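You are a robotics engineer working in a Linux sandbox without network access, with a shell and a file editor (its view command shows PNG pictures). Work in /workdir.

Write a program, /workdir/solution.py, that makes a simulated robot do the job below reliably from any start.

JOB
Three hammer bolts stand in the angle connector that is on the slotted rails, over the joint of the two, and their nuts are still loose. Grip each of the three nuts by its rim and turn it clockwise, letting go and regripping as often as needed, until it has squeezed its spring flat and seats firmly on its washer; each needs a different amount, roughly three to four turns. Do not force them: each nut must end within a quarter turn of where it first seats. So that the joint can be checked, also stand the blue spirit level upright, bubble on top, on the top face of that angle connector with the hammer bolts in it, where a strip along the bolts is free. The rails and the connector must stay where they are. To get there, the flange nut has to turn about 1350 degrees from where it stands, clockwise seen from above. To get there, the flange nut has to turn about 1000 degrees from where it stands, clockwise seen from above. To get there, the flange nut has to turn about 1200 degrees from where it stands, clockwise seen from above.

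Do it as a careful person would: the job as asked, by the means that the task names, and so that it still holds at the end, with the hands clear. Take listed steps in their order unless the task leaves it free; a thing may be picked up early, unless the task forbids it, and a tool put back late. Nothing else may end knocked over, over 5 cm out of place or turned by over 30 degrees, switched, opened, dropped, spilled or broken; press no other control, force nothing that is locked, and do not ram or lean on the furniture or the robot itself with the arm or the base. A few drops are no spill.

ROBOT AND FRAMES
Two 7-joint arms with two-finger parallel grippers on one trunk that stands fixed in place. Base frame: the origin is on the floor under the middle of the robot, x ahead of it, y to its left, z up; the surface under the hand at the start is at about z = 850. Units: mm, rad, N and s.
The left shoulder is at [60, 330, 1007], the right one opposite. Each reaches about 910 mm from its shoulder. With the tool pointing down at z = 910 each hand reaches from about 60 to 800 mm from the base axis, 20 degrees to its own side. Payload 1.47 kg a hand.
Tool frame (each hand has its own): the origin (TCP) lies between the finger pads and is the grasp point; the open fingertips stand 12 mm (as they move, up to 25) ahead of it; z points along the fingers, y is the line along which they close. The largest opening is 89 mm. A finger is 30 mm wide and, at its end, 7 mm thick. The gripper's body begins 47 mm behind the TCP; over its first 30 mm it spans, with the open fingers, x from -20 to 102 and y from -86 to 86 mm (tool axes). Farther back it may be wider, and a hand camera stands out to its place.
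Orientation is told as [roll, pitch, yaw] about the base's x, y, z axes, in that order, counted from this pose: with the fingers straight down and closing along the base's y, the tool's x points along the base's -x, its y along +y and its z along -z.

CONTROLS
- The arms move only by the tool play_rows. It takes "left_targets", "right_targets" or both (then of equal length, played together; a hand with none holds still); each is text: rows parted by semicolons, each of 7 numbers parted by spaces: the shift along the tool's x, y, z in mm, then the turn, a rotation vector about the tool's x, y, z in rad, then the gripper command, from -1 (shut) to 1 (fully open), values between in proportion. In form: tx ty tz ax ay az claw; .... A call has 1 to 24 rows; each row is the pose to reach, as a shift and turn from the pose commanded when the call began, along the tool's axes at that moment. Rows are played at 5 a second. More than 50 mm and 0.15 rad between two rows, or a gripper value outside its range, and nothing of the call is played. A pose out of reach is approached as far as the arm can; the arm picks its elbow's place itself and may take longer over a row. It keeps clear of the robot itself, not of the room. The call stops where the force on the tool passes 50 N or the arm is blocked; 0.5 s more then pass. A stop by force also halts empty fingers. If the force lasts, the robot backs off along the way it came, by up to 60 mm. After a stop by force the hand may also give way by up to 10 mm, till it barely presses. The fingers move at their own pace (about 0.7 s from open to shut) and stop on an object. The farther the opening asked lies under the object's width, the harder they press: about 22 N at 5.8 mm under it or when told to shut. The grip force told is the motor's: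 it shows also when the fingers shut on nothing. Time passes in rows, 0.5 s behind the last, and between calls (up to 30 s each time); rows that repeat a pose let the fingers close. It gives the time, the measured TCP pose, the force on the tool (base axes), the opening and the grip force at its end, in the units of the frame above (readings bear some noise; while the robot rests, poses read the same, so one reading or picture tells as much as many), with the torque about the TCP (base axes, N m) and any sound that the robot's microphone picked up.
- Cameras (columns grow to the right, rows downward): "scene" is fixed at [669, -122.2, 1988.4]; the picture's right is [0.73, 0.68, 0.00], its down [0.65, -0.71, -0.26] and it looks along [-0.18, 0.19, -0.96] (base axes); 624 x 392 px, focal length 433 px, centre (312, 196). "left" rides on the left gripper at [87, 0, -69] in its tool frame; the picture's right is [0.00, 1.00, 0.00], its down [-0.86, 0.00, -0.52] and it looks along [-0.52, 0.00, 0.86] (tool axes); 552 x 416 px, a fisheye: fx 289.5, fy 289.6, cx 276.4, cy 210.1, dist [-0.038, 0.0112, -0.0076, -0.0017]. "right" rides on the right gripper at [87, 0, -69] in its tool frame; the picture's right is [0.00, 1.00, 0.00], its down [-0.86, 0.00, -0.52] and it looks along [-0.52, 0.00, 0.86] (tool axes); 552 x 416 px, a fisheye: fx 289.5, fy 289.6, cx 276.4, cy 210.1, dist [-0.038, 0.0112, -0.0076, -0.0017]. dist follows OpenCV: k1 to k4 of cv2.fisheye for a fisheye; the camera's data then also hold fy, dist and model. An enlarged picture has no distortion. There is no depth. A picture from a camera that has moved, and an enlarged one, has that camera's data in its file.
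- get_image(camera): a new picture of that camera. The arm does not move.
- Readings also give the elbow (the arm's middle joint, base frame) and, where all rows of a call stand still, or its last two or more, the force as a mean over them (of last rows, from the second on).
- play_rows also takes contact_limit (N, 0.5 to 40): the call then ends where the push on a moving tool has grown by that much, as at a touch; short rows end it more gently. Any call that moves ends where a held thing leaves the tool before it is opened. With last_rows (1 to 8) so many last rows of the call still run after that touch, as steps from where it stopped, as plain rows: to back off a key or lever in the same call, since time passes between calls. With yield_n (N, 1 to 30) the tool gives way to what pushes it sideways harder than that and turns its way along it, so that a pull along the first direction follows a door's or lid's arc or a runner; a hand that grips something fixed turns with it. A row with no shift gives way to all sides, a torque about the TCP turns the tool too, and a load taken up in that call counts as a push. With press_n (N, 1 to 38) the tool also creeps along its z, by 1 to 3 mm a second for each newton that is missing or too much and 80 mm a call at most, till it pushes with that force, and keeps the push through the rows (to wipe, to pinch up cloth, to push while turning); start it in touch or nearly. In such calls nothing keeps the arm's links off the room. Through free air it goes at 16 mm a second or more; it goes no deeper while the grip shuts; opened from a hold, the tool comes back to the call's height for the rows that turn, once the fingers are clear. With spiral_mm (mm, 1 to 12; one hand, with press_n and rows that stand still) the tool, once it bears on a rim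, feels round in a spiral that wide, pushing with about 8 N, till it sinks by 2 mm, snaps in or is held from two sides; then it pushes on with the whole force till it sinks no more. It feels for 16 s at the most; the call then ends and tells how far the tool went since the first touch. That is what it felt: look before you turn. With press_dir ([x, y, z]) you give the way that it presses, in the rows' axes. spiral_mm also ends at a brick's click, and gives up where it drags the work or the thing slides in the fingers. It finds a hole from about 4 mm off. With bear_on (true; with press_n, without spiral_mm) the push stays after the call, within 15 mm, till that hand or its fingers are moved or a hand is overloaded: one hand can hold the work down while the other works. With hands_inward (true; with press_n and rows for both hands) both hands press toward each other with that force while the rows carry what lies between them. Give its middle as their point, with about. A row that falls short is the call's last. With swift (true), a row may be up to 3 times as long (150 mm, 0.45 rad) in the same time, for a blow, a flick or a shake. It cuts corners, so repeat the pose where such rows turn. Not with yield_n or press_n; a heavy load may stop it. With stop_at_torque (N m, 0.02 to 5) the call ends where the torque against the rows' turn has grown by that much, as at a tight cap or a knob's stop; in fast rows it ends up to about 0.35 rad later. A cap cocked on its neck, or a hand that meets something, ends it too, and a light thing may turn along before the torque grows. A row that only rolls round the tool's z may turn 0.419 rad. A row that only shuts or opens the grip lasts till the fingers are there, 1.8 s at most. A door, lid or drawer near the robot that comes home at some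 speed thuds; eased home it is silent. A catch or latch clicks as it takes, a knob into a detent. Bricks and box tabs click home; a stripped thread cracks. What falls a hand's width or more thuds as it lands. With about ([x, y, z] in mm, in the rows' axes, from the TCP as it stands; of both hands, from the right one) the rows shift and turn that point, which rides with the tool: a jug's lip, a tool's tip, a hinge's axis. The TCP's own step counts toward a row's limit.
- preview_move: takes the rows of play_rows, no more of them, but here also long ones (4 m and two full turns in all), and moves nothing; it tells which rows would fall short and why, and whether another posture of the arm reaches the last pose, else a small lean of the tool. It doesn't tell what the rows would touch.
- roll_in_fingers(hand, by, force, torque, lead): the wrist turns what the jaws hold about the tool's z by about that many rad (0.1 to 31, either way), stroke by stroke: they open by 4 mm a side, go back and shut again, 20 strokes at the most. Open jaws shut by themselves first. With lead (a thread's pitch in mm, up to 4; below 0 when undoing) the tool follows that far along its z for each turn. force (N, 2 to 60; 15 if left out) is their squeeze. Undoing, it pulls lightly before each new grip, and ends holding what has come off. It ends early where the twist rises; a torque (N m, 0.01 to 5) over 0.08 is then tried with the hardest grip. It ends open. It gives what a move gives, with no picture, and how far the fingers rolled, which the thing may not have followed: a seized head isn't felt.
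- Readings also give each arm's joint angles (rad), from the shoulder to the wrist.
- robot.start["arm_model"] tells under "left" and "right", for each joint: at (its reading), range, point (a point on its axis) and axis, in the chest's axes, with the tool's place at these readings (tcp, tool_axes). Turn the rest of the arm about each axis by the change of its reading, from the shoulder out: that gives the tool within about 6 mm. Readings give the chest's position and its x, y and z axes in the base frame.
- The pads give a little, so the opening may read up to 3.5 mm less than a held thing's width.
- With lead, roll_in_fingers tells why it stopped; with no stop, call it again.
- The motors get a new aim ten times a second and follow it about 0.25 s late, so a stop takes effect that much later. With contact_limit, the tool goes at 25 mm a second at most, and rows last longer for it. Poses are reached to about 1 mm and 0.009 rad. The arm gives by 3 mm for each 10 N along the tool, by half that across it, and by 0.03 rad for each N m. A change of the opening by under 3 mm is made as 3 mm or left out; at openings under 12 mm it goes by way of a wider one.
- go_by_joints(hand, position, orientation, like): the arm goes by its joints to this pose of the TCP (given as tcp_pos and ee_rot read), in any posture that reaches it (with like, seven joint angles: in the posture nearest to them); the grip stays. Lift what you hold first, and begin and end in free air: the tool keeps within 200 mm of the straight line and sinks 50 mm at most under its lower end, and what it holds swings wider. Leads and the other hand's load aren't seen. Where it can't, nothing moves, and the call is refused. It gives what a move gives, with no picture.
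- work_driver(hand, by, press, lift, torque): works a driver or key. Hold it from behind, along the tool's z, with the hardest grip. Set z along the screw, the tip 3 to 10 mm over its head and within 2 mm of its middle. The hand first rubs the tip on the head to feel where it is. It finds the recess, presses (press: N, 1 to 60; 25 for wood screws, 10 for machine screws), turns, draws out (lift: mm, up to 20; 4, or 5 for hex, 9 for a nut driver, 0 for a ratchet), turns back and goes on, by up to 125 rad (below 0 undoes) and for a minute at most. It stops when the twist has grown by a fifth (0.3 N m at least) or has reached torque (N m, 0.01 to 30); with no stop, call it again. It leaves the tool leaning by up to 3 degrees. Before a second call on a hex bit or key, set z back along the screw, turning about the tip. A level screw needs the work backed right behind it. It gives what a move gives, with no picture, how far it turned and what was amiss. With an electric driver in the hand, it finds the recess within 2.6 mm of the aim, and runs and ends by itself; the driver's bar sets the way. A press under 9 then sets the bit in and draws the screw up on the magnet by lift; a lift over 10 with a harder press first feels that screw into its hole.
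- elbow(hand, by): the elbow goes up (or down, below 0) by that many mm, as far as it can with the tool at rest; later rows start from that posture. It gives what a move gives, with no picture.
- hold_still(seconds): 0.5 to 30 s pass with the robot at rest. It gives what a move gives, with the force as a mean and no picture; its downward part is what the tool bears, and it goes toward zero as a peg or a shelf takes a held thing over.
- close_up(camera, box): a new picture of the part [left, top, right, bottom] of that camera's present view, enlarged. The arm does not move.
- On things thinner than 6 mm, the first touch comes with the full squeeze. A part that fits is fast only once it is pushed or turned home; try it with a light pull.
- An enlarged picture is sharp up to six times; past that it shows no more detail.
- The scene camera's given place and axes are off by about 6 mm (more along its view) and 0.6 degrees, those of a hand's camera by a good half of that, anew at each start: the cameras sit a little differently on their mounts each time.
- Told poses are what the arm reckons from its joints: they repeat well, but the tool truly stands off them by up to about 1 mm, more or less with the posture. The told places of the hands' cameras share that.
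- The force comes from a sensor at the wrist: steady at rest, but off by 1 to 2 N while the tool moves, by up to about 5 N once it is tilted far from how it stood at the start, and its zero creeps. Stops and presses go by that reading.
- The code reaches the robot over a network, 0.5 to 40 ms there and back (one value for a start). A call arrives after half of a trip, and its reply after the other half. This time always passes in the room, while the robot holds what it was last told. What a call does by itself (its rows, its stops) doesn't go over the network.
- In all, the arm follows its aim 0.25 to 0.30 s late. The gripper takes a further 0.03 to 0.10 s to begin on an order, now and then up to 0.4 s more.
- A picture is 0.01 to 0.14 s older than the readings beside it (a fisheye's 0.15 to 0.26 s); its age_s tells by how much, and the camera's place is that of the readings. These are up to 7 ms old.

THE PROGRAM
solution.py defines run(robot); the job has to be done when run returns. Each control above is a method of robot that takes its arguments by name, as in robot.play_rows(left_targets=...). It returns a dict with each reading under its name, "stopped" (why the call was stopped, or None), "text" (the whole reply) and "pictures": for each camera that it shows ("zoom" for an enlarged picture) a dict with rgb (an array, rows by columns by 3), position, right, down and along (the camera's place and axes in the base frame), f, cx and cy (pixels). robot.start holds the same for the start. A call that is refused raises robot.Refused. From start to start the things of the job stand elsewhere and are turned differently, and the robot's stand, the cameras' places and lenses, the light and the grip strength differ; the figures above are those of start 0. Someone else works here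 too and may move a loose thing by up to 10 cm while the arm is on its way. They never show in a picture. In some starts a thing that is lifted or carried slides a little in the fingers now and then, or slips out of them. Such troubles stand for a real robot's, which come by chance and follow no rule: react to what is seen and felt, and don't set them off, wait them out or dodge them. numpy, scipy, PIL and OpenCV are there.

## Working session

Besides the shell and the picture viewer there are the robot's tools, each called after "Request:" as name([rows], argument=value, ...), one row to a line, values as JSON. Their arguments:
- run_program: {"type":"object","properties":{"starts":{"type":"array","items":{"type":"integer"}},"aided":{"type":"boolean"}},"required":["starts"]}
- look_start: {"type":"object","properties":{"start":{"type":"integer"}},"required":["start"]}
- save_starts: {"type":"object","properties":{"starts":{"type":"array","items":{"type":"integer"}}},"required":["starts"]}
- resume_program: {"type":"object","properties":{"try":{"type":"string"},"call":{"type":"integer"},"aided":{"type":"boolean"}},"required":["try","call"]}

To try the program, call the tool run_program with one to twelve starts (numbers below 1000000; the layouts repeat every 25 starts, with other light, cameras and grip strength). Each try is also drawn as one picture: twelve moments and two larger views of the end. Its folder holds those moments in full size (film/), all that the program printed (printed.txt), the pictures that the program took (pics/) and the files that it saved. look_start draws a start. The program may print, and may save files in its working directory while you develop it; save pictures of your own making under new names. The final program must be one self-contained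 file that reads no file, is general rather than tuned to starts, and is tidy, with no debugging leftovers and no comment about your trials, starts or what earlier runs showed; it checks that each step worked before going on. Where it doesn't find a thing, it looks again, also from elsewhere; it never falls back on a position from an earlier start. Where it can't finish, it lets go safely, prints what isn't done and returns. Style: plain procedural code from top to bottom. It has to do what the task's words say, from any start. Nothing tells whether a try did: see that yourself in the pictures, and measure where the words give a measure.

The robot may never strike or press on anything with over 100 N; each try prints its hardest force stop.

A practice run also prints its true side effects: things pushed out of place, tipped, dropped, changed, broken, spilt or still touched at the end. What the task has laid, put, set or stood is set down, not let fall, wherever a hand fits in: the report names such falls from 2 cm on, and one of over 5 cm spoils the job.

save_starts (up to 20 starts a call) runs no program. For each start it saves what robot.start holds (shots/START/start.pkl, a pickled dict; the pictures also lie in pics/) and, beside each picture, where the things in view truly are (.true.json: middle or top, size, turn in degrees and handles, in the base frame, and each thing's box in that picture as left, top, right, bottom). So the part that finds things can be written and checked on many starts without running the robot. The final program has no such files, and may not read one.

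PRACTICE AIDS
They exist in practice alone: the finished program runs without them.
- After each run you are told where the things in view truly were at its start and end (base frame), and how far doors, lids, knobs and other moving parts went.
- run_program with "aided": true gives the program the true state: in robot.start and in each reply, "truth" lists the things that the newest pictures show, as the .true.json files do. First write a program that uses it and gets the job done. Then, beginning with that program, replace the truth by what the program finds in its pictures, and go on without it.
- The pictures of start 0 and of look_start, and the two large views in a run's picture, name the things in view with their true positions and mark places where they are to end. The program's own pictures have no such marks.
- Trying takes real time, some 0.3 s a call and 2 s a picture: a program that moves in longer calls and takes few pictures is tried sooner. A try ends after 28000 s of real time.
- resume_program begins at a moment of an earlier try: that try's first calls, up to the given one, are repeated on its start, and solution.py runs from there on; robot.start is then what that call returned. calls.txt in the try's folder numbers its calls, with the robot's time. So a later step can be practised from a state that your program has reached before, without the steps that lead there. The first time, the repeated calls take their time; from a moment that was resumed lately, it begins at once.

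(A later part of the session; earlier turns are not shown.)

```bash
cd /workdir && cat a_nuts.py a_run.py dev.py build.sh logs.sh
```

```text
def ring_score(view, cell, inner, outer):
    """For each cell, how well the edges between the two radii run in circles round it (up to 1)."""
    grey = ndimage.gaussian_filter(np.log(view.mean(2) + 20), 0.8)
    slope_x, slope_y = np.gradient(grey, cell)
    slope = slope_x + 1j * slope_y
    edges = slope ** 2 / (abs(slope) ** 2 + 0.02 ** 2)
    span = cell * np.arange(-int(outer / cell), int(outer / cell) + 1)
    offset = span[:, None] + 1j * span[None, :]
    ring = (abs(offset) >= inner) & (abs(offset) <= outer)
    return signal.fftconvolve(edges, ring * np.exp(-2j * np.angle(offset)) / ring.sum(), 'same').real


def row_of_washers(picture):
    """Rough places of the three best round things in a row on bare metal, or None."""
    cell = 1.5
    view, grid = plan_view(picture, [480, 0, TABLE_Z + RAIL_HEIGHT + 14], (220, 400), cell)
    grey = np.ptp(view, axis=2) < 0.25 * (view.max(2) + 20)
    on_metal = np.clip((ndimage.uniform_filter(grey.astype(float), 30) - 0.5) / 0.35, 0, 1)
    score = ring_score(view, cell, 13, 21) * on_metal
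    peaks = (score == ndimage.maximum_filter(score, 41)) & (score > 0.2)
    found = sorted(zip(score[peaks], grid[peaks]), key=lambda peak: -peak[0])[:8]
    for trio in sorted(itertools.combinations(found, 3), key=lambda trio: -sum(s for s, _ in trio)):
        places = np.array([place for _, place in trio])
        spread = np.linalg.svd(places - places.mean(0))[1]
        if spread[1] < 6 and spread[0] < 260:
            return places[np.argsort(places[:, 1])]
    return None


def nut_below(robot, hand, guess, yaw):
    """Put the hand's camera straight over the guess; the nut's axis as seen from there, or None."""
    travel(robot, hand, [*(guess + CAMERA_OUT * unit(yaw))[:2], CLEAR_Z], yaw, OPEN)
    view, grid = plan_view(look(robot, hand), [*guess[:2], TABLE_Z + RAIL_HEIGHT + 22], (44, 44), 0.4)
    score = ring_score(view, 0.4, 5, 20)
    return grid.reshape(-1, 3)[score.argmax()] if score.max() > 0.33 else None


def centre_on_nut(robot, hand, guess):
    """Two looks, the hand half a turn apart: their mean is the nut's axis, the rest the camera's error."""
    for _ in range(3):
        yaws = easy_yaw(hand, guess) + np.array([-np.pi / 2, np.pi / 2])
        yaws = sorted(yaws, key=lambda yaw: abs(yaw - aim[hand]['pose'][5]))
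        seen = [nut_below(robot, hand, guess, yaw) for yaw in yaws]
        good = [place for place in seen if place is not None]
        if not good:
            return None
        shift = np.linalg.norm((np.mean(good, 0) - guess)[:2])
        guess = np.mean(good, 0)
        if len(good) == 2 and shift < 15 and np.linalg.norm(good[0] - good[1]) < 25:
            mount[hand] += tool_axes(aim[hand]['pose']).inv().apply(guess - good[1])
            return guess
    return None


def find_nuts(robot):
    """The hand that is to turn the nuts, and their places from right to left."""
    for hand, x, y in [('left', 400, 0), ('right', 470, -80), ('left', 470, 120), ('right', 330, 0)]:
        travel(robot, hand, [x, y, TABLE_Z + 350], 0.0, OPEN)
        row = row_of_washers(look(robot, hand))
        if row is None:
            continue
        hand = nearer_hand(row[1])
        nuts = [centre_on_nut(robot, hand, guess) for guess in row]
        if all(nut is not None for nut in nuts):
            centre_on_nut(robot, OTHER[hand], nuts[1 - SIDE[hand]])     # to correct that camera, too
            return hand, np.array(nuts)
    raise NotDone('the three nuts were not found')


# ---------------------------------------------------------------- the connector

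def feel_height(robot, place, along, lowest):
    """Height of the face under `place`, felt with shut fingers; None if it lies under `lowest`."""
    hand = nearer_hand(place)
    travel(robot, hand, [*place[:2], CLEAR_Z], yaw_along(hand, place, bearing(along)), 0)
    move(robot, hand, [*place[:2], TABLE_Z + RAIL_HEIGHT + PLATE + TIP + 10], contact_limit=8)
    reply = move(robot, hand, [*place[:2], lowest + TIP], step=2, contact_limit=4)
    return reply[hand + '_tcp_pos'][2] - TIP if reply['stopped'] else None


def feel_strip(robot, nuts):
    """Feel out the connector's top face: the middle of its free strip, and how the rail runs."""
    along = unit(bearing(nuts[2] - nuts[0]))
    across = np.cross(along, UP)
    between = (nuts[1] + nuts[2]) / 2
    lowest = TABLE_Z + RAIL_HEIGHT - 6
    heights = {side: feel_height(robot, between + side * STRIP * across, along, lowest) or lowest
               for side in (-1, 1)}
    side = max(heights, key=heights.get)
    if heights[side] - heights[-side] < PLATE / 2:
        raise NotDone('no free strip was felt beside the bolts')
    middle = nuts.mean(0) + side * STRIP * across
    ends = []
    for nut, way in ((nuts[0], -along), (nuts[2], along)):
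        end = middle + ((nut - middle) @ along) * along
        for _ in range(6):
            if feel_height(robot, end + SLOT_PITCH * way, along, heights[side] - PLATE / 2) is None:
                break
            end = end + SLOT_PITCH * way
        ends.append(end)
    strip = np.array([*np.mean(ends, 0)[:2], heights[side]])
    return {'strip': strip, 'along': along, 'across': across, 'bolts': nuts.mean(0)}


# ---------------------------------------------------------------- the nuts

def seat_nut(robot, hand, nut, face_z):
    """Turn a nut clockwise, half a turn to a grip, until it seats. Tells if it did.

    A quick stroke overruns the seat, and the pads may flick the hexagon back. So a stop is
    followed by a slow stroke with the pads on the flats, and only a stop in that one counts.
    """
    easy = easy_yaw(hand, nut)
    place = np.array([*nut[:2], face_z + TIP + 17.5])
    lowest = place[2] - 6.5
    travel(robot, hand, [*nut[:2], CLEAR_Z], easy + np.pi / 2, 32)
    if move(robot, hand, place, contact_limit=6)['stopped']:
        return False
    slow = False
    for _ in range(18):
        width = move(robot, hand, gap=0)[hand + '_opening']
        yaw = aim[hand]['pose'][5]
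        stopped = False
        if width > 23:                      # on the flange, under the hexagon
            place[2] += 2
        elif width < 15:                    # on the bolt, over the nut
            place[2] -= 2
        elif slow:
            stopped = move(robot, hand, place, yaw - 1.3, turn=0.055, stop_at_torque=SEAT_TORQUE)['stopped']
        else:
            place[2] = max(place[2] - THREAD / 2, min(place[2], lowest))
            stopped = move(robot, hand, place, yaw - np.pi, turn=0.4, stop_at_torque=SEAT_TORQUE)['stopped']
        move(robot, hand, gap=32)
        tight = 'torque' in (stopped or '')
        if tight and slow:
            return True
        slow = tight
        flats = aim[hand]['pose'][5] + 0.14
        yaw = easy + 0.5 + wrap(6 * (flats - easy - 0.5)) / 6 if slow else easy + np.pi / 2
        move(robot, hand, place, yaw, turn=0.4)
    return False



# ---------------------------------------------------------------- the job

def let_go(robot, hand):
    """Lower whatever the hand still holds until it is borne, and take the hand away."""
    if aim[hand]['gap'] == 0:
        put_back(robot, hand, np.array([*aim[hand]['pose'][:2], TABLE_Z + LEVEL_HOLD]))
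    park(robot, hand)


def run(robot):
    for hand in SIDE:
        aim[hand] = {'pose': measured(robot.start, hand, np.zeros(6)), 'gap': OPEN}
        mount[hand] = np.zeros(3)
    names = ['seat the right nut', 'seat the middle nut', 'seat the left nut']
    to_do = names + ['stand the spirit level on the connector']
    try:
        hand, nuts = find_nuts(robot)
        rail = feel_strip(robot, nuts)
        for name, nut in zip(names, nuts):
            for _ in range(3):
                if seat_nut(robot, hand, nut, rail['strip'][2]):
                    to_do.remove(name)
                    break
                nut = centre_on_nut(robot, hand, nut)
                if nut is None:
                    break
        stand_level(robot, rail)
        to_do.pop()
    except (NotDone, robot.Refused) as trouble:
        print('Stopped:', trouble)
    for hand in SIDE:
        let_go(robot, hand)
    print('Not done: ' + '; '.join(to_do) if to_do else 'The nuts are seated and the level stands on the connector.')

# ======== development harness
import builtins, sys
def print(*a):
    with open('log.txt','a') as f: builtins.print(*a,file=f)
_run=run
def run(robot):
    def wrapcall(name):
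        def f(**kw):
            r=getattr(robot,name)(**kw)
            fr=sys._getframe(1); names=[]
            while fr and fr.f_code.co_name not in('run',): names.append(fr.f_code.co_name); fr=fr.f_back
            T=r.get('truth') or []
            nuts=[round(t['now']) for t in sorted([t for t in T if t['name']=='flange nut' and t['shut_open'][1]<2100],key=lambda t:t['centre'][1])]
            L=[(*[round(x) for x in t['centre']],round(t['yaw']),t['tilt']) for t in T if t['name']=='spirit level']
            tag='/'.join(n for n in names[::-1] if n not in('move','<listcomp>','<dictcomp>','play'))
            if name=='play_rows':
                for h in ('left','right'):
                    if h+'_targets' in kw:
                        rd=lambda k,n=1: ' '.join(('%%.%df'%n)%x for x in r[h+'_'+k])
                        print('  .',r['time_s'],tag,h[0],'p',rd('tcp_pos'),'r',rd('ee_rot',2),'F',rd('contact_force'),'T',rd('ft_torque',2),'o',r[h+'_opening'],nuts,L,(r['stopped'] or '')[:60],*[l for l in r['text'].split('\n') if 'heard' in l])
            else: print('  .',tag,name,kw,L)
            return r
        return f
    class R:
        start=robot.start; Refused=robot.Refused
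    for n in ('play_rows','get_image','close_up','hold_still','preview_move','go_by_joints','elbow'): setattr(R,n,staticmethod(wrapcall(n)))
    _run(R)
#!/bin/bash
cd /workdir; { cat a_base.py; printf '\n\n# ---------------------------------------------------------------- finding the nuts\n'; cat a_nuts.py; printf '\n'; cat a_level.py a_run.py; [ "$1" = dev ] && cat dev.py; } > solution.py; python -c "import solution"; wc -l solution.py
#!/bin/bash
n=$(ls -d runs/* | tail -1 | sed 's/_start.*//'); [ -n "$2" ] && n=runs/$2
for d in $(ls -d ${n}_* | sort -t t -k3 -n); do echo "== $d"; cat $(find $d -name log.txt) | grep -E "${1:-.}" | cut -c1-${W:-200}; done
```

```bash
cd /workdir && cut -c1-260 runs/022_start206/log.txt | tail -90
```

```text
  . 196.2 seat_nut r p 502.2 -0.3 996.8 r 0.00 0.00 -0.93 F 0.0 0.1 -0.4 T -0.02 0.01 0.00 o 32.0 [] [] 
  . 197.2 seat_nut r p 501.8 -0.4 997.0 r 0.00 -0.00 -0.93 F -1.6 -1.1 -0.3 T -0.06 0.04 0.02 o 18.0 [] [] 
  . 199.4 seat_nut r p 502.3 -0.9 996.9 r 0.00 0.00 2.21 F -2.0 -2.5 1.7 T 0.02 0.01 0.03 o 18.0 [] [] 
  . 200.8 seat_nut r p 502.3 -1.0 996.9 r 0.00 0.00 2.21 F -0.1 -0.1 -0.4 T 0.01 0.00 0.00 o 32.0 [] [] 
  . 203.0 seat_nut r p 502.5 -0.4 995.8 r 0.00 0.00 -0.93 F -0.1 -0.1 -0.4 T 0.00 -0.01 0.01 o 32.0 [] [] 
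  . 204.2 seat_nut r p 502.3 -1.0 996.8 r 0.00 -0.00 -0.93 F -1.6 -1.8 -0.4 T -0.01 0.00 0.03 o 18.0 [] [] 
  . 206.6 seat_nut r p 501.7 0.2 997.1 r 0.00 0.00 2.21 F -2.2 1.1 2.1 T -0.09 0.03 0.02 o 18.0 [] [] 
  . 207.5 seat_nut r p 502.4 -0.5 995.6 r 0.00 0.00 2.21 F 0.2 -0.2 -0.5 T 0.01 0.03 0.00 o 32.0 [] [] 
  . 209.7 seat_nut r p 502.9 0.0 996.0 r 0.00 0.00 -0.93 F 0.1 0.1 0.0 T -0.03 0.03 -0.01 o 32.0 [] [] 
  . 210.7 seat_nut r p 502.4 -0.8 995.6 r -0.00 0.00 -0.93 F -0.7 -0.1 -0.4 T -0.02 0.03 0.02 o 18.0 [] [] 
  . 212.6 seat_nut r p 502.7 -0.3 995.5 r 0.00 -0.00 -2.95 F 3.6 1.1 -0.3 T 0.05 -0.06 0.03 o 20.0 [] [] stopped in row 7 (right hand): the torque grew by the amount
  . 213.9 seat_nut r p 501.4 -0.6 995.5 r 0.00 -0.00 -2.95 F 0.3 0.0 -0.3 T 0.00 0.04 0.00 o 32.0 [] [] 
  . 215.1 seat_nut r p 500.8 -0.4 995.2 r 0.00 -0.00 -1.76 F -0.1 0.0 -0.5 T -0.01 -0.01 0.00 o 32.0 [] [] 
  . 216.3 seat_nut r p 501.1 -0.6 995.1 r 0.00 -0.00 -1.76 F 0.7 -0.2 -0.6 T 0.00 -0.03 0.02 o 19.2 [] [] 
  . 218.1 seat_nut r p 501.2 -0.5 995.1 r 0.00 -0.00 -2.03 F 0.4 0.4 -0.3 T 0.00 0.02 0.01 o 19.6 [] [] stopped in row 7 (right hand): the torque grew by the amount
  . 218.9 seat_nut r p 501.2 -0.5 995.1 r 0.00 -0.00 -2.03 F 0.1 -0.1 -0.3 T 0.02 0.02 0.00 o 32.0 [] [] 
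  . 219.9 seat_nut/travel/rise r p 501.5 -0.5 1054.9 r 0.00 -0.00 -2.03 F 0.3 -0.5 -0.4 T 0.06 0.03 0.00 o 32.0 [] [] 
  . 221.3 seat_nut/travel r p 501.1 -0.1 1055.0 r 0.00 0.00 -0.79 F -0.1 0.1 -0.5 T -0.02 0.00 0.01 o 32.0 [] [] 
  . 222.6 seat_nut/travel r p 500.5 55.0 1055.4 r 0.00 0.00 -0.79 F -0.3 0.1 -0.1 T -0.04 -0.03 0.01 o 32.0 [] [] 
  . 223.4 seat_nut r p 501.1 56.2 1052.9 r 0.00 0.00 -0.79 F 0.1 -0.1 -0.5 T 0.01 0.02 0.00 o 32.0 [] [] 
  . 224.2 centre_on_nut/nut_below/travel r p 505.0 54.3 1053.3 r 0.01 0.00 -0.80 F 0.3 -0.2 -0.3 T 0.05 0.05 -0.01 o 88.8 [] [] 
  . centre_on_nut/nut_below/look get_image {'camera': 'right'} []
  . 225.4 centre_on_nut/nut_below/travel r p 506.4 52.9 1054.0 r 0.01 0.00 -1.78 F 0.0 -0.1 -0.3 T 0.01 0.00 0.00 o 88.8 [] [] 
  . 226.2 centre_on_nut/nut_below/travel r p 505.6 53.7 1053.7 r 0.01 0.00 -1.83 F -0.2 -0.1 -0.5 T 0.01 -0.02 0.01 o 88.8 [] [] 
  . centre_on_nut/nut_below/look get_image {'camera': 'right'} []
  . 227.7 seat_nut/travel r p 506.3 53.1 1054.3 r 0.01 0.00 -0.79 F 0.0 -0.3 -0.7 T 0.03 0.01 0.00 o 32.4 [] [] 
  . 228.5 seat_nut/travel r p 506.3 53.1 1054.1 r 0.01 0.00 -0.80 F -0.1 -0.2 -0.4 T 0.03 -0.01 0.00 o 32.4 [] [] 
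  . 229.3 seat_nut r p 505.8 54.3 1051.9 r 0.01 0.00 -0.80 F 0.0 -0.1 -0.5 T 0.00 0.01 0.00 o 32.4 [] [] 
  . 230.7 centre_on_nut/nut_below/travel r p 510.5 52.7 1052.7 r 0.01 0.00 -0.81 F 0.0 0.2 -0.5 T -0.03 0.02 0.00 o 88.4 [] [] 
  . centre_on_nut/nut_below/look get_image {'camera': 'right'} []
  . 232.1 centre_on_nut/nut_below/travel r p 512.4 50.6 1053.7 r -0.00 0.01 -2.05 F -0.2 0.1 -0.4 T -0.02 -0.03 0.00 o 88.4 [] [] 
  . 232.9 centre_on_nut/nut_below/travel r p 512.1 52.2 1053.5 r -0.00 0.01 -2.10 F -0.2 -0.1 -0.4 T 0.01 -0.02 0.00 o 88.4 [] [] 
  . centre_on_nut/nut_below/look get_image {'camera': 'right'} []
  . 234.5 seat_nut/travel r p 513.5 50.4 1054.4 r 0.00 0.01 -1.52 F 0.1 -0.1 -0.4 T 0.00 0.01 0.01 o 32.4 [] [] 
  . 235.3 seat_nut/travel r p 512.6 50.9 1054.5 r 0.00 0.01 -1.50 F -0.1 0.0 -0.3 T 0.00 -0.01 0.00 o 32.4 [] [] 
  . 236.1 seat_nut r p 512.8 53.1 1052.5 r 0.00 0.01 -1.50 F -0.1 -0.1 -0.5 T 0.00 -0.02 0.00 o 32.4 [] [] 
  . 237.4 centre_on_nut/nut_below/travel r p 516.9 51.1 1052.5 r 0.01 0.02 -1.46 F -0.1 -0.2 -0.5 T 0.03 0.01 0.00 o 88.8 [] [] 
  . centre_on_nut/nut_below/look get_image {'camera': 'right'} []
  . 238.7 centre_on_nut/nut_below/travel r p 518.2 48.7 1053.8 r 0.00 0.02 -2.18 F 0.0 -0.1 -0.4 T 0.01 0.01 0.00 o 88.8 [] [] 
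  . 239.5 centre_on_nut/nut_below/travel r p 517.1 50.8 1053.8 r 0.00 0.02 -2.21 F -0.2 -0.1 -0.5 T 0.01 -0.02 -0.01 o 88.8 [] [] 
  . centre_on_nut/nut_below/look get_image {'camera': 'right'} []
  . 240.5 centre_on_nut/nut_below/travel r p 518.2 48.4 1054.7 r 0.00 0.02 -1.75 F -0.2 -0.1 -0.3 T 0.01 -0.01 0.00 o 88.8 [] [] 
  . 241.3 centre_on_nut/nut_below/travel r p 523.0 47.2 1054.8 r 0.00 0.02 -1.69 F -0.2 -0.1 -0.6 T 0.01 -0.02 0.00 o 88.8 [] [] 
  . centre_on_nut/nut_below/look get_image {'camera': 'right'} []
  . 242.3 centre_on_nut/nut_below/travel r p 523.4 45.4 1055.0 r -0.01 0.02 -2.31 F 0.2 0.1 -0.4 T -0.02 0.03 0.01 o 88.8 [] [] 
  . 243.1 centre_on_nut/nut_below/travel r p 523.0 46.9 1055.3 r -0.01 0.02 -2.35 F 0.2 0.0 -0.4 T 0.01 0.04 0.01 o 88.8 [] [] 
  . centre_on_nut/nut_below/look get_image {'camera': 'right'} []
  . 244.2 centre_on_nut/nut_below/travel r p 523.8 45.1 1056.3 r -0.00 0.02 -1.97 F 0.0 -0.3 -0.1 T 0.03 -0.01 0.00 o 88.8 [] [] 
  . 245.0 centre_on_nut/nut_below/travel r p 527.0 43.4 1056.0 r -0.00 0.02 -1.90 F -0.1 0.1 -0.4 T -0.02 -0.01 0.00 o 88.8 [] [] 
  . centre_on_nut/nut_below/look get_image {'camera': 'right'} []
  . 246.2 centre_on_nut/nut_below/travel r p 528.2 42.0 1057.0 r -0.00 0.02 -2.66 F -0.2 0.0 -0.6 T 0.01 -0.02 -0.01 o 88.8 [] [] 
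  . 247.0 centre_on_nut/nut_below/travel r p 527.4 43.7 1057.2 r -0.00 0.02 -2.68 F 0.0 -0.1 -0.3 T 0.02 0.01 0.00 o 88.8 [] [] 
  . centre_on_nut/nut_below/look get_image {'camera': 'right'} []
  . 250.3 stand_level/spot_level/park r p 250.3 -420.3 1219.0 r 0.00 0.01 -2.68 F -0.1 0.0 -0.4 T 0.01 0.00 0.00 o 88.8 [] [] 
  . stand_level/spot_level/look get_image {'camera': 'scene'} []
  . 253.8 stand_level/examine_level/travel l p 657.4 137.4 1054.0 r 0.00 -0.01 2.83 F -0.1 -0.1 0.5 T 0.02 -0.02 0.00 o 88.8 [] [] 
  . stand_level/examine_level/look get_image {'camera': 'left'} []
  . 255.1 stand_level/pull_near/grip_level/travel l p 649.0 136.5 1054.4 r -0.00 -0.00 3.03 F 0.3 -0.7 0.2 T 0.13 0.02 0.00 o 45.6 [] [] 
  . 257.3 stand_level/pull_near/grip_level l p 715.6 114.5 938.5 r -0.00 -0.00 3.03 F -0.2 -0.1 0.5 T 0.02 -0.04 0.00 o 45.6 [] [] 
  . 259.9 stand_level/pull_near/grip_level l p 716.1 113.9 888.4 r 0.00 0.00 3.03 F 0.4 -0.6 0.5 T 0.09 0.07 -0.01 o 45.6 [] [] 
  . 261.3 stand_level/pull_near/grip_level l p 716.1 114.1 888.4 r 0.00 0.00 3.03 F 0.0 -0.1 3.9 T 0.05 0.44 -0.02 o 22.0 [] [] 
  . 264.9 stand_level/pull_near/carry l p 716.0 114.2 888.5 r 0.00 0.00 1.59 F 0.1 0.3 0.3 T -0.08 0.00 -0.02 o 22.0 [] [] 
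  . 266.7 stand_level/pull_near/carry l p 657.3 267.0 888.7 r 0.00 0.00 1.59 F 0.0 -0.1 0.4 T -0.03 -0.03 0.03 o 22.0 [] [] 
  . 267.7 stand_level/pull_near l p 657.4 266.8 888.9 r 0.00 0.00 1.59 F -0.2 -0.2 0.1 T 0.04 -0.02 0.00 o 41.6 [] [] 
  . 269.5 stand_level/pull_near l p 657.4 266.9 932.7 r -0.00 0.00 1.59 F 0.1 -0.1 0.4 T 0.01 0.01 0.00 o 41.6 [] [] 
  . 270.8 stand_level/spot_level/park/rise l p 657.4 266.9 1055.5 r -0.00 0.00 1.59 F -0.1 -0.2 0.6 T 0.04 -0.02 0.00 o 41.6 [] [] 
  . 273.8 stand_level/spot_level/park l p 248.9 418.5 1220.2 r -0.00 0.00 1.59 F -0.2 -0.5 0.5 T 0.08 -0.04 -0.01 o 41.6 [] [] 
  . stand_level/spot_level/look get_image {'camera': 'scene'} []
  . 276.8 stand_level/examine_level/travel l p 601.1 200.0 1054.4 r -0.00 0.00 2.91 F -0.2 -0.6 0.3 T 0.10 -0.03 0.01 o 88.8 [] [] 
  . stand_level/examine_level/look get_image {'camera': 'left'} []
  . 278.4 stand_level/bring_to_strip/lift_level/grip_level/travel l p 601.0 200.8 1053.6 r 0.00 -0.00 1.59 F 0.0 -0.3 0.2 T 0.04 0.00 0.00 o 46.0 [] [] 
  . 279.8 stand_level/bring_to_strip/lift_level/grip_level/travel l p 660.6 180.9 1053.9 r 0.00 -0.00 1.59 F 0.1 -0.6 0.4 T 0.09 0.01 0.00 o 46.0 [] [] 
  . 281.1 stand_level/bring_to_strip/lift_level/grip_level l p 660.0 180.9 937.1 r 0.00 -0.00 1.59 F 0.1 -0.4 0.4 T 0.07 0.01 0.01 o 46.0 [] [] 
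  . 283.6 stand_level/bring_to_strip/lift_level/grip_level l p 660.0 181.0 887.8 r 0.00 -0.00 1.59 F -0.1 -0.4 0.3 T 0.06 0.00 0.01 o 46.0 [] [] 
  . 284.4 stand_level/bring_to_strip/lift_level/grip_level l p 660.2 180.9 887.7 r 0.00 -0.00 1.59 F 0.5 -0.7 0.8 T 0.13 -0.01 0.05 o 22.0 [] [] 
  . 285.4 stand_level/bring_to_strip/lift_level/carry l p 659.7 181.3 907.4 r 0.00 0.00 1.59 F -0.1 -0.7 -3.6 T 0.11 -0.02 -0.01 o 22.0 [] [] 
  . stand_level/bring_to_strip/lift_level/hangs_well hold_still {'seconds': 0.5} []
  . 287.2 stand_level/bring_to_strip/lift_level/carry l p 659.8 181.1 907.8 r 0.00 0.00 1.59 F -0.1 -0.7 -3.8 T 0.12 0.00 0.01 o 22.0 [] [] 
  . 288.0 stand_level/bring_to_strip/lift_level/carry l p 659.9 181.1 907.8 r 0.00 0.00 1.59 F -0.3 -0.5 -3.8 T 0.08 -0.04 0.01 o 22.0 [] [] 
  . 289.6 stand_level/bring_to_strip/lift_level/carry l p 660.1 181.6 1052.8 r 0.01 0.00 1.59 F 0.0 -0.4 -4.4 T 0.08 -0.03 0.00 o 22.0 [] [] 
  . 291.9 stand_level/bring_to_strip/carry l p 464.0 74.7 1069.7 r 0.00 0.00 1.59 F -0.3 -0.6 -3.6 T 0.10 -0.04 0.01 o 22.0 [] [] 
  . 295.1 stand_level/bring_to_strip/set_down l p 464.5 75.1 1008.1 r 0.00 0.00 1.59 F -0.4 -0.2 -3.6 T 0.03 -0.05 0.01 o 22.0 [] [] 
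  . 297.6 stand_level/bring_to_strip/set_down l p 464.3 74.6 995.6 r 0.00 0.00 1.59 F 0.0 -0.1 -1.9 T 0.09 0.00 0.00 o 22.0 [] [] stopped in row 10 (left hand): the force on the tool changed
  . 298.6 stand_level/bring_to_strip/set_down l p 464.3 74.6 995.7 r 0.00 0.00 1.59 F 0.0 -0.2 0.5 T 0.04 0.00 0.01 o 31.6 [] [] 
  . 299.8 stand_level/bring_to_strip/set_down l p 463.9 74.7 1040.3 r -0.01 0.00 1.59 F -0.4 -0.1 0.1 T 0.04 -0.07 0.00 o 31.6 [] [] 
  . 300.6 stand_level/stands_on_strip/examine_level/travel/rise l p 464.4 75.1 1055.0 r 0.00 0.00 1.59 F 0.1 -0.4 0.4 T 0.08 0.01 0.00 o 31.6 [] [] 
  . 303.0 stand_level/stands_on_strip/examine_level/travel l p 411.9 107.8 1163.0 r -0.00 0.01 2.58 F 0.1 -0.3 0.2 T 0.05 0.01 0.00 o 88.8 [] [] 
  . stand_level/stands_on_strip/examine_level/look get_image {'camera': 'left'} []
  . 305.4 let_go/park l p 250.2 421.2 1219.4 r 0.01 0.00 2.57 F 0.3 -0.6 0.3 T 0.10 0.02 0.00 o 88.8 [] [] 
Not done: seat the left nut
```

```bash
cd /workdir && ls runs/022_start206 && grep -n "" runs/022_start206/calls.txt | sed -n '1,12p;125,150p' | cut -c1-300; echo; for s in 207 210; do echo == $s; grep -E "seat_nut/travel|NUTS|STRIP|Not done|seated" runs/022_start$s/log.txt | cut -c1-200 | head -20; done; W=260 ./logs.sh 'NUTS|STRIP|Not done|Stopped' 022
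```

```text
calls.txt
film
film.png
log.txt
pics
printed.txt
solution.py
1:1 2.0 s play_rows
2:2 3.8 s play_rows
3:3 3.8 s get_image
4:4 7.3 s play_rows
5:5 10.1 s play_rows
6:6 10.1 s get_image
7:7 12.3 s play_rows
8:8 14.1 s play_rows
9:9 14.1 s get_image
10:10 15.7 s play_rows
11:11 15.7 s get_image
12:12 17.9 s play_rows
125:125 218.9 s play_rows
126:126 219.9 s play_rows
127:127 221.3 s play_rows
128:128 222.6 s play_rows
129:129 223.4 s play_rows
130:130 224.2 s play_rows
131:131 224.2 s get_image
132:132 225.4 s play_rows
133:133 226.2 s play_rows
134:134 226.3 s get_image
135:135 227.7 s play_rows
136:136 228.5 s play_rows
137:137 229.3 s play_rows
138:138 230.7 s play_rows
139:139 230.7 s get_image
140:140 232.1 s play_rows
141:141 232.9 s play_rows
142:142 232.9 s get_image
143:143 234.5 s play_rows
144:144 235.3 s play_rows
145:145 236.1 s play_rows
146:146 237.4 s play_rows
147:147 237.4 s get_image
148:148 238.7 s play_rows
149:149 239.5 s play_rows
150:150 239.5 s get_image

== 207
NUTS right [[501.7, -101.3, 972.0], [499.7, -2.2, 972.0], [498.3, 98.8, 972.0]] {'left': [-6.7, 1.0, -0.0], 'right': [-2.2, 0.5, -0.0]}
STRIP [461.6  73.1 956.9]
  . 101.2 seat_nut/travel/park/rise l p 457.6 298.4 1054.6 r -0.00 0.00 1.59 F 0.3 -0.4 -0.3 T 0.05 0.04 0.01 o 0.0 [] [] 
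  . 103.2 seat_nut/travel/park l p 250.0 420.3 1220.6 r -0.01 0.00 1.59 F 0.6 0.3 0.1 T -0.03 0.09 0.01 o 0.0 [] [] 
  . 106.0 seat_nut/travel r p 501.0 -100.8 1053.2 r -0.00 -0.01 -1.09 F -0.1 -0.4 -0.1 T 0.06 -0.01 0.00 o 32.0 [] [] 
  . 166.0 seat_nut/travel/rise r p 502.5 -101.7 1055.6 r 0.00 0.00 -2.77 F 0.0 -0.7 -0.1 T 0.08 -0.01 0.00 o 31.7 [] [] 
  . 167.6 seat_nut/travel r p 502.2 -100.9 1055.7 r 0.00 -0.00 -0.93 F -0.1 -0.8 -0.3 T 0.11 -0.01 0.01 o 31.7 [] [] 
  . 168.9 seat_nut/travel r p 498.9 -2.0 1054.6 r -0.00 -0.00 -0.93 F -0.2 -0.5 -0.1 T 0.07 -0.02 0.01 o 31.7 [] [] 
  . 214.5 seat_nut/travel/rise r p 500.1 -2.8 1054.9 r 0.00 0.00 -2.05 F 0.1 -0.6 -0.6 T 0.07 0.02 0.00 o 31.7 [] [] 
  . 215.8 seat_nut/travel r p 499.8 -2.7 1055.0 r -0.00 0.00 -0.80 F -0.1 -0.8 -0.3 T 0.11 -0.01 0.00 o 31.7 [] [] 
  . 217.1 seat_nut/travel r p 499.7 55.4 1056.0 r -0.00 -0.01 -0.80 F 0.2 -0.5 0.1 T 0.07 0.02 0.00 o 31.7 [] [] 
  . 222.7 seat_nut/travel r p 507.5 52.2 1053.7 r 0.00 0.01 -1.52 F -0.1 -0.7 -0.2 T 0.11 -0.01 0.00 o 32.3 [] [] 
  . 223.5 seat_nut/travel r p 507.9 53.3 1053.8 r 0.00 0.01 -1.50 F 0.0 -0.7 -0.2 T 0.09 -0.01 0.00 o 32.3 [] [] 
  . 229.2 seat_nut/travel r p 515.1 50.3 1053.0 r 0.00 0.01 -1.77 F -0.1 -0.5 -0.4 T 0.06 -0.02 0.01 o 31.7 [] [] 
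  . 229.9 seat_nut/travel r p 515.4 51.0 1054.2 r 0.00 0.02 -1.75 F 0.0 -0.5 -0.3 T 0.08 0.00 0.00 o 31.7 [] [] 
Not done: seat the left nut
== 210
NUTS left [[503.8, -101.5, 972.0], [501.9, -1.0, 972.0], [500.2, 97.7, 972.0]] {'left': [1.0, -2.8, -0.0], 'right': [2.1, -1.0, -0.0]}
STRIP [463.6  72.4 957.3]
  . 102.1 seat_nut/travel/rise l p 459.1 296.3 1056.0 r -0.01 0.00 1.59 F -0.4 0.0 -0.5 T 0.01 -0.06 0.00 o 0.0 [] [] 
  . 107.0 seat_nut/travel l p 505.1 -101.3 1054.2 r -0.01 0.00 -2.34 F 0.1 -0.1 0.0 T 0.03 0.00 0.01 o 31.9 [] [] 
  . 168.1 seat_nut/travel/rise l p 504.3 -103.0 1055.0 r -0.00 0.00 2.63 F -0.5 0.3 0.5 T -0.06 -0.06 -0.02 o 31.9 [] [] 
  . 169.4 seat_nut/travel l p 504.0 -103.3 1055.4 r 0.00 -0.00 -2.20 F 0.0 -0.1 -0.2 T 0.00 0.00 0.00 o 31.9 [] [] 
  . 170.8 seat_nut/travel l p 501.5 -1.0 1054.8 r 0.00 -0.00 -2.21 F 0.0 -0.2 -0.2 T 0.04 0.01 0.00 o 31.9 [] [] 
  . 215.7 seat_nut/travel/rise l p 502.5 -2.5 1055.3 r 0.00 0.00 -3.09 F -0.2 -0.6 -0.4 T 0.09 -0.02 -0.02 o 31.9 [] [] 
  . 216.9 seat_nut/travel l p 503.0 -1.7 1055.5 r 0.00 0.00 -2.05 F 0.0 -0.5 0.3 T 0.09 0.00 -0.01 o 31.9 [] [] 
  . 218.3 seat_nut/travel l p 499.5 98.1 1054.6 r 0.00 0.00 -2.06 F -0.1 0.1 -0.5 T -0.02 0.00 -0.01 o 31.9 [] [] 
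The nuts are seated and the level stands on the connector.
== runs/022_start200
NUTS left [[455.0, -51.6, 972.0], [450.8, 48.5, 972.0], [450.4, 148.8, 972.0]] {'left': [1.3, -1.5, -0.0], 'right': [-4.6, 1.4, -0.0]}
STRIP [413.4 122.7 957.1]
== runs/022_start201
NUTS right [[454.2, -151.7, 972.0], [452.5, -51.9, 972.0], [450.9, 49.1, 972.0]] {'left': [-0.2, 1.1, 0.0], 'right': [7.1, -3.8, 0.0]}
STRIP [414.3  23.1 957. ]
== runs/022_start202
NUTS right [[400.6, -101.2, 972.0], [399.9, -1.6, 972.0], [398.7, 98.1, 972.0]] {'left': [2.7, 4.0, 0.0], 'right': [6.3, 2.1, 0.0]}
STRIP [362.   73.1 957. ]
== runs/022_start203
NUTS left [[454.9, -1.9, 972.0], [451.9, 97.3, 972.0], [451.2, 198.3, 972.0]] {'left': [2.0, -4.9, -0.0], 'right': [-3.3, -3.0, 0.0]}
STRIP [414.3 172.5 957.5]
== runs/022_start204
NUTS right [[503.0, -202.3, 972.0], [500.1, -102.0, 972.0], [498.7, -1.9, 972.0]] {'left': [0.6, 0.5, 0.0], 'right': [2.7, -0.8, -0.0]}
STRIP [462.  -27.9 957.4]
== runs/022_start205
NUTS right [[404.2, -101.0, 972.0], [401.7, -1.0, 972.0], [400.5, 99.7, 972.0]] {'left': [3.8, 0.6, 0.0], 'right': [-3.5, -1.1, -0.0]}
STRIP [363.8  73.7 957. ]
== runs/022_start206
NUTS right [[504.7, -99.9, 972.0], [502.4, -0.3, 972.0], [501.1, 99.9, 972.0]] {'left': [-1.1, 0.6, 0.0], 'right': [4.9, 1.5, -0.0]}
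STRIP [464.4  74.3 957.7]
Not done: seat the left nut
== runs/022_start207
NUTS right [[501.7, -101.3, 972.0], [499.7, -2.2, 972.0], [498.3, 98.8, 972.0]] {'left': [-6.7, 1.0, -0.0], 'right': [-2.2, 0.5, -0.0]}
STRIP [461.6  73.1 956.9]
Not done: seat the left nut
== runs/022_start208
NUTS left [[504.2, -2.3, 972.0], [502.1, 100.0, 972.0], [501.4, 199.3, 972.0]] {'left': [1.9, -2.5, -0.0], 'right': [1.8, -0.4, 0.0]}
STRIP [464.5 173.  957.6]
== runs/022_start209
NUTS left [[451.8, -52.0, 972.0], [450.9, 48.6, 972.0], [450.0, 148.3, 972.0]] {'left': [3.1, -1.0, -0.0], 'right': [-1.1, -2.5, -0.0]}
STRIP [413.2 122.8 957.6]
== runs/022_start210
NUTS left [[503.8, -101.5, 972.0], [501.9, -1.0, 972.0], [500.2, 97.7, 972.0]] {'left': [1.0, -2.8, -0.0], 'right': [2.1, -1.0, -0.0]}
STRIP [463.6  72.4 957.3]
== runs/022_start211
NUTS right [[456.1, -153.0, 972.0], [452.8, -53.3, 972.0], [451.8, 47.5, 972.0]] {'left': [-5.6, -3.6, 0.0], 'right': [-0.8, 0.2, 0.0]}
STRIP [415.   21.4 957.4]
```

```bash
cd /workdir && cat a_level.py; cat reach.py
```

```text
# ---------------------------------------------------------------- finding the level

def blue_bar(picture, centre, half, cell):
    """The longest slim blue thing on a level plane, or None. Its "vial" is None if it shows none."""
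    view, grid = plan_view(picture, centre, half, cell)
    red, green, blue = np.moveaxis(view, 2, 0)
    body = ndimage.binary_opening(blue - np.maximum(red, green) > 0.12 * (blue + 25), np.ones([int(9 / cell)] * 2))
    glass = ndimage.binary_opening((green > red + 4) & (green > 1.25 * blue + 10))
    if not body.any():
        return None
    groups, count = ndimage.label(ndimage.distance_transform_edt(~body) * cell < 35)
    best = None
    for group in range(1, count + 1):
        points = grid[body & (groups == group)]
        if len(points) * cell ** 2 < 1200:
            continue
        angle = np.radians(cv2.minAreaRect(points[:, :2].astype('f4'))[2])
        way = max(unit(angle), unit(angle + np.pi / 2), key=lambda way: np.ptp(points @ way))
        side = np.cross(UP, way)
        ends, edges = np.percentile(points @ way, [0.2, 99.8]), np.percentile(points @ side, [1, 99])
        length, width = np.ptp(ends) + cell, np.ptp(edges) + cell
        if not (2 * width < length < 520 and width < 80) or (best and length < best['length']):
            continue
        best = {'centre': ends.mean() * way + edges.mean() * side + centre[2] * UP,
                'way': way, 'length': length, 'width': width, 'vial': None}
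        vials, number = ndimage.label(glass & (groups == group))
        for vial in (grid[vials == n] for n in range(1, number + 1)):
            if 28 < np.ptp(vial @ way) + cell < 60:
                best['vial'] = vial.mean(0)
                best['centre'] += ((best['vial'] - best['centre']) @ way) * way
    return best


def from_bolts(rail, place):
    """How far a place lies from the line of the bolts, and the way from that line toward it."""
    distance = (place - rail['bolts']) @ rail['across']
    return abs(distance), np.copysign(1, distance) * rail['across']


def floor_under(rail, place):
    return rail['strip'][2] if from_bolts(rail, place)[0] < RAIL_WIDTH / 2 + 8 else TABLE_Z


def spot_level(robot, rail):
    """The level's rough place and line: from the scene camera, or else from the hands' cameras."""
    for hand in SIDE:
        park(robot, hand)
    views = [('scene', None), ('left', (480, 60, 0)), ('right', (480, -60, 0)), ('left', (520, 280, 0)),
             ('right', (520, -280, 0)), ('left', (450, 50, np.pi))]
    for camera, pose in views:
        if pose:
            travel(robot, camera, [*pose[:2], TABLE_Z + 360], pose[2], 0)
        picture = look(robot, camera)
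        for floor in (rail['strip'][2], TABLE_Z):
            bar = blue_bar(picture, [650, 0, floor + 25], (450, 700), 2.5)
            if (bar and (bar['vial'] is not None or bar['length'] > 390)
                    and floor in (TABLE_Z, floor_under(rail, bar['centre']))):
                return bar
    raise NotDone('the spirit level was not found')


def choose_grip(rail, level):
    """The hand for the level and the point of its line, nearest its middle, that this hand reaches."""
    low = floor_under(rail, level['centre']) + LEVEL_HOLD + 25
    for offset in [0, *range(40, 206, 5)]:
        options = [(stretch(hand, [*point[:2], low]), hand, point) for hand in SIDE
                   for point in (level['centre'] + offset * level['way'], level['centre'] - offset * level['way'])]
        reached = [option for option in options if option[0] < REACH]
        if reached:
            over_strip = [*rail['strip'][:2], CLEAR_Z]
            return min(reached, key=lambda option: max(option[0], stretch(option[1], over_strip)))[1:]
    return min(options, key=lambda option: option[0])[1:]


def examine_level(robot, rail, level):
    """Look straight down on the level where it is to be gripped; None if it isn't there."""
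    for _ in range(3):
        hand, point = choose_grip(rail, level)
        floor = floor_under(rail, level['centre'])
        yaw = easy_yaw(hand, point)
        travel(robot, hand, [*(point + (CAMERA_OUT - 25) * unit(yaw))[:2], floor + 205], yaw, OPEN)
        picture = look(robot, hand)
        bar = blue_bar(picture, [*point[:2], floor + LEVEL_HEIGHT], (170, 170), 1.0)
        lying = bar is not None and bar['width'] > 37
        if lying:
            bar = blue_bar(picture, [*point[:2], floor + LEVEL_WIDTH], (170, 170), 1.0)
        if bar is None:
            return None
        if bar['vial'] is None:
            bar['centre'] += ((level['centre'] - bar['centre']) @ bar['way']) * bar['way']
        off_line = np.linalg.norm(np.cross(point - bar['centre'], bar['way'])[2])
        off_middle = abs((level['centre'] - bar['centre']) @ bar['way'])
        level = dict(bar, lying=lying, floor=floor)
        if off_line < 15 and off_middle < 30 and floor == floor_under(rail, level['centre']):
            return level
    return None


# ---------------------------------------------------------------- handling the level

def grip_level(robot, hand, level, point, yaw):
    """Grip the level across, from above. Tells if it is between the fingers."""
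    width, hold = (LEVEL_HEIGHT, 27) if level['lying'] else (LEVEL_WIDTH, LEVEL_HOLD)
    gap = width + (24 if level['floor'] == TABLE_Z else 14)
    place = np.array([*point[:2], level['floor'] + hold])
    easy = easy_yaw(hand, place)
    near = place + 70 * unit(easy) if stretch(hand, [*place[:2], CLEAR_Z]) > REACH else place
    travel(robot, hand, [*near[:2], CLEAR_Z], easy + wrap(yaw - easy), gap)
    move(robot, hand, place + 50 * UP)
    if not move(robot, hand, place, contact_limit=6)['stopped']:
        if abs(move(robot, hand, gap=0)[hand + '_opening'] - width) < 5:
            return True
        move(robot, hand, gap=gap)
    return False


def carry(robot, hand, place=None, yaw=None, roll=0.0):
    """Move with the level in the hand. Tells if it got there and is still held."""
    reply = move(robot, hand, place, yaw, roll=roll, step=30, turn=0.1)
    return not reply['stopped'] and reply[hand + '_opening'] > LEVEL_WIDTH / 2


def hangs_well(robot, hand):
    """Tells if the hand bears the level's weight, and near enough to its middle for it not to tip."""
    reply = robot.hold_still(seconds=0.5)
    return reply[hand + '_contact_force'][2] < -2 and np.linalg.norm(reply[hand + '_ft_torque']) < 0.25


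def set_down(robot, hand, place):
    """Lower the level at this TCP place until it is borne, and let go. Tells if it was set down."""
    reply = move(robot, hand, place + 12 * UP, step=5, contact_limit=6)
    if not reply['stopped']:
        reply = move(robot, hand, place - 12 * UP, step=2, contact_limit=6)
    width = reply[hand + '_opening']
    move(robot, hand, gap=width + 10, rest=1)
    move(robot, hand, aim[hand]['pose'][:3] + 45 * UP, step=15)
    return bool(reply['stopped']) and width > LEVEL_WIDTH / 2


def lifting_spot(rail, hand, place):
    """The nearest place, clear of the rail, from which the hand can lift to full height."""
    spot = np.array([*place[:2], CLEAR_Z])
    away = from_bolts(rail, spot)[1]
    for _ in range(80):
        if stretch(hand, spot) < REACH - 18:
            break
        spot += 8 * unit(bearing(SHOULDER[hand] - spot))
        spot += max(0, 160 - (spot - rail['bolts']) @ away) * away
    return np.array([*spot[:2], place[2]])


def yaw_along_rail(rail, hand):
    """The nearest yaw at which the level in this hand lies along the rail."""
    yaw = aim[hand]['pose'][5]
    return yaw + wrap(2 * (bearing(rail['along']) - yaw)) / 2


def draw_from_rail(robot, rail, hand, level):
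    """Where the gripper has no room beside the rail: draw the level out under the fingertips."""
    distance, away = from_bolts(rail, level['centre'])
    place = level['centre'] + max(0, RAIL_WIDTH / 2 + 25 - distance) * away + (TIP - 6) * UP
    easy = easy_yaw(hand, place)
    travel(robot, hand, [*place[:2], CLEAR_Z], easy + wrap(bearing(-away) - easy), 70)
    move(robot, hand, place + 10 * UP, contact_limit=6)
    if move(robot, hand, place - 8 * UP, step=2, contact_limit=4)['stopped']:
        move(robot, hand, aim[hand]['pose'][:3] + (150 - distance) * away, step=6, rest=1, press_n=8)


def pull_near(robot, rail, hand, level, point):
    """Where its middle is out of reach: take the level by its near part and slide it closer."""
    if not grip_level(robot, hand, level, point, yaw_along(hand, point, bearing(level['way']))):
        return
    place, yaw = aim[hand]['pose'][:3] + UP, yaw_along_rail(rail, hand)
    to_middle = Rotation.from_euler('z', yaw - aim[hand]['pose'][5]).apply(level['centre'] - point)
    if carry(robot, hand, place, yaw):
        carry(robot, hand, lifting_spot(rail, hand, place + to_middle) - to_middle)
    move(robot, hand, gap=(LEVEL_HEIGHT if level['lying'] else LEVEL_WIDTH) + 20, rest=1)
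    move(robot, hand, aim[hand]['pose'][:3] + 45 * UP)


def lift_level(robot, rail, hand, level, point, yaw):
    """Grip the level and bring it to full height, lying along the rail. Tells if it is there."""
    if not grip_level(robot, hand, level, point, yaw):
        return False
    home = aim[hand]['pose'][:3].copy()
    low = home + 20 * UP
    spot = lifting_spot(rail, hand, low)
    if (carry(robot, hand, low) and hangs_well(robot, hand) and carry(robot, hand, low, yaw_along_rail(rail, hand))
            and carry(robot, hand, spot) and carry(robot, hand, [*spot[:2], CLEAR_Z])):
        return True
    put_back(robot, hand, np.array([*aim[hand]['pose'][:2], home[2]]))
    return False


def put_back(robot, hand, place):
    """After a carry that failed: if the level is still in the hand, set it down at this TCP place."""
    if robot.hold_still(seconds=0.5)[hand + '_opening'] > LEVEL_WIDTH / 2:
        carry(robot, hand, [*place[:2], aim[hand]['pose'][2]])
        set_down(robot, hand, place)


def hand_over(robot, rail, giver):
    """Roll the level upright in one hand and take it from above with the other. Tells if it worked.

    Each hand holds the level on its own side of the middle.
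    """
    taker = OTHER[giver]
    toward_taker = SIDE[taker] * rail['along']
    middle = np.array([610.0, SIDE[taker] * 150.0, CLEAR_Z + 35])
    yaw, roll = bearing(-toward_taker), SIDE[taker] * np.pi / 2
    held = middle - GIVER_OFFSET * toward_taker - 16 * rail['across']
    taken = middle + TAKER_OFFSET * toward_taker + (LEVEL_HOLD - LEVEL_HEIGHT / 2) * UP
    if not (carry(robot, giver, [560, SIDE[giver] * 120, middle[2]], yaw) and carry(robot, giver, held, yaw, roll)):
        return False
    move(robot, taker, taken + 60 * toward_taker + 50 * UP, yaw_along(taker, taken, yaw), gap=60)
    move(robot, taker, taken + 45 * UP, contact_limit=8)
    if (move(robot, taker, taken, contact_limit=6)['stopped']
            or abs(move(robot, taker, gap=0)[taker + '_opening'] - LEVEL_WIDTH) > 5):
        move(robot, taker, gap=60)
        move(robot, taker, taken + 60 * toward_taker + 50 * UP)
        park(robot, taker)
        return False
    move(robot, giver, gap=75, roll=roll, rest=1)
    move(robot, giver, held - 70 * rail['across'], roll=roll)
    move(robot, giver, [400, SIDE[giver] * 250, TABLE_Z + 350])
    park(robot, giver)
    return True


def bring_to_strip(robot, rail, hand, level):
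    """Pick the level up, stand it upright if it lies, and set it on the strip. Tells if that went well."""
    point, goal = level['centre'], rail['strip'] + LEVEL_HOLD * UP
    yaw = yaw_along(hand, point, bearing(level['way']))
    if level['lying']:
        side = np.cross(UP, level['way'])
        yaw = bearing(side * ((level['vial'] - point) @ side)) + SIDE[hand] * np.pi / 2
        point = point + GIVER_OFFSET * unit(yaw)
    if not lift_level(robot, rail, hand, level, point, yaw):
        return False
    back = np.array([*aim[hand]['pose'][:2], level['floor'] + LEVEL_HOLD])
    if level['lying']:
        if not hand_over(robot, rail, hand):
            put_back(robot, hand, back - 11 * UP)
            return False
        hand = OTHER[hand]
        goal += TAKER_OFFSET * SIDE[hand] * rail['along']
        back = lifting_spot(rail, hand, back)
    if carry(robot, hand, [*goal[:2], CLEAR_Z + 15], yaw_along_rail(rail, hand)):
        return set_down(robot, hand, goal)
    put_back(robot, hand, back)
    return False


def stands_on_strip(robot, rail):
    level = examine_level(robot, rail, {'centre': rail['strip'], 'way': rail['along']})
    if level is None or level['lying'] or level['vial'] is None:
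        return False
    off = level['centre'] - rail['strip']
    return (abs(off @ rail['across']) < 12 and abs(off @ rail['along']) < 60
            and abs(level['way'] @ rail['across']) < 0.06)


def stand_level(robot, rail):
    """Find the level and take the next step with it, until it is seen standing on the strip."""
    misses = 0
    for _ in range(24):
        level = examine_level(robot, rail, spot_level(robot, rail))
        if level is None:
            continue
        hand, point = choose_grip(rail, level)
        room = from_bolts(rail, point)[0] - RAIL_WIDTH / 2
        needed = (90 if level['lying'] else 80) * abs(level['way'] @ rail['along'])
        if level['floor'] == TABLE_Z and room < needed:
            draw_from_rail(robot, rail, hand, level)
        elif np.linalg.norm(point - level['centre']) > 1:
            pull_near(robot, rail, hand, level, point)
        elif level['vial'] is not None:
            if level['floor'] > TABLE_Z:        # a bolt may be in a finger's way
                level['centre'] += (0, 20, -20)[misses % 3] * level['way']
                misses += 1
            if bring_to_strip(robot, rail, hand, level) and stands_on_strip(robot, rail):
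                return
    raise NotDone('the spirit level does not stand on the connector')
import json,numpy as np
from lib1 import *
def truth(s):
    seen={}
    for c in ['scene','left','right']:
        for th in json.load(open(f'shots/{s}/pics/000_{c}.true.json'))['things']: seen[(th['name'],tuple(th['centre']))]=th
    return list(seen.values())
def stretch(h,p,z):
    v=np.array(p)-247*np.array(z)-np.array([*SHOULDER[h],1007])
    a=v@z; return np.hypot(a,np.linalg.norm(v-a*z)-76)
if __name__=='__main__':
  for s in range(25):
    T=truth(s); L=[t for t in T if t['name']=='spirit level'][0]; C=[t for t in T if t['name']=='angle connector'][0]
    c=np.array(L['centre'],float); c[2]=888; a=np.radians(L['yaw']); u=np.array([np.cos(a),np.sin(a),0]); u*=np.sign(u[0])
    out=[]
    for h in SHOULDER:
        t=[t for t in sorted(range(-70,71),key=abs) if stretch(h,c,np.sin(np.radians(t))*u+np.cos(np.radians(t))*np.array([0,0,-1]))<632]
        d=[d for d in sorted(range(-215,216,5),key=abs) if stretch(h,c-d*u,np.array([0,0,-1.]))<632]
        out.append((h,t[:1],d[:1]))
    print(s,L['centre'],L['yaw'],'railfar',C['centre'][0]+68,'near end x %.0f'%(c[0]-225*u[0]),out)
```

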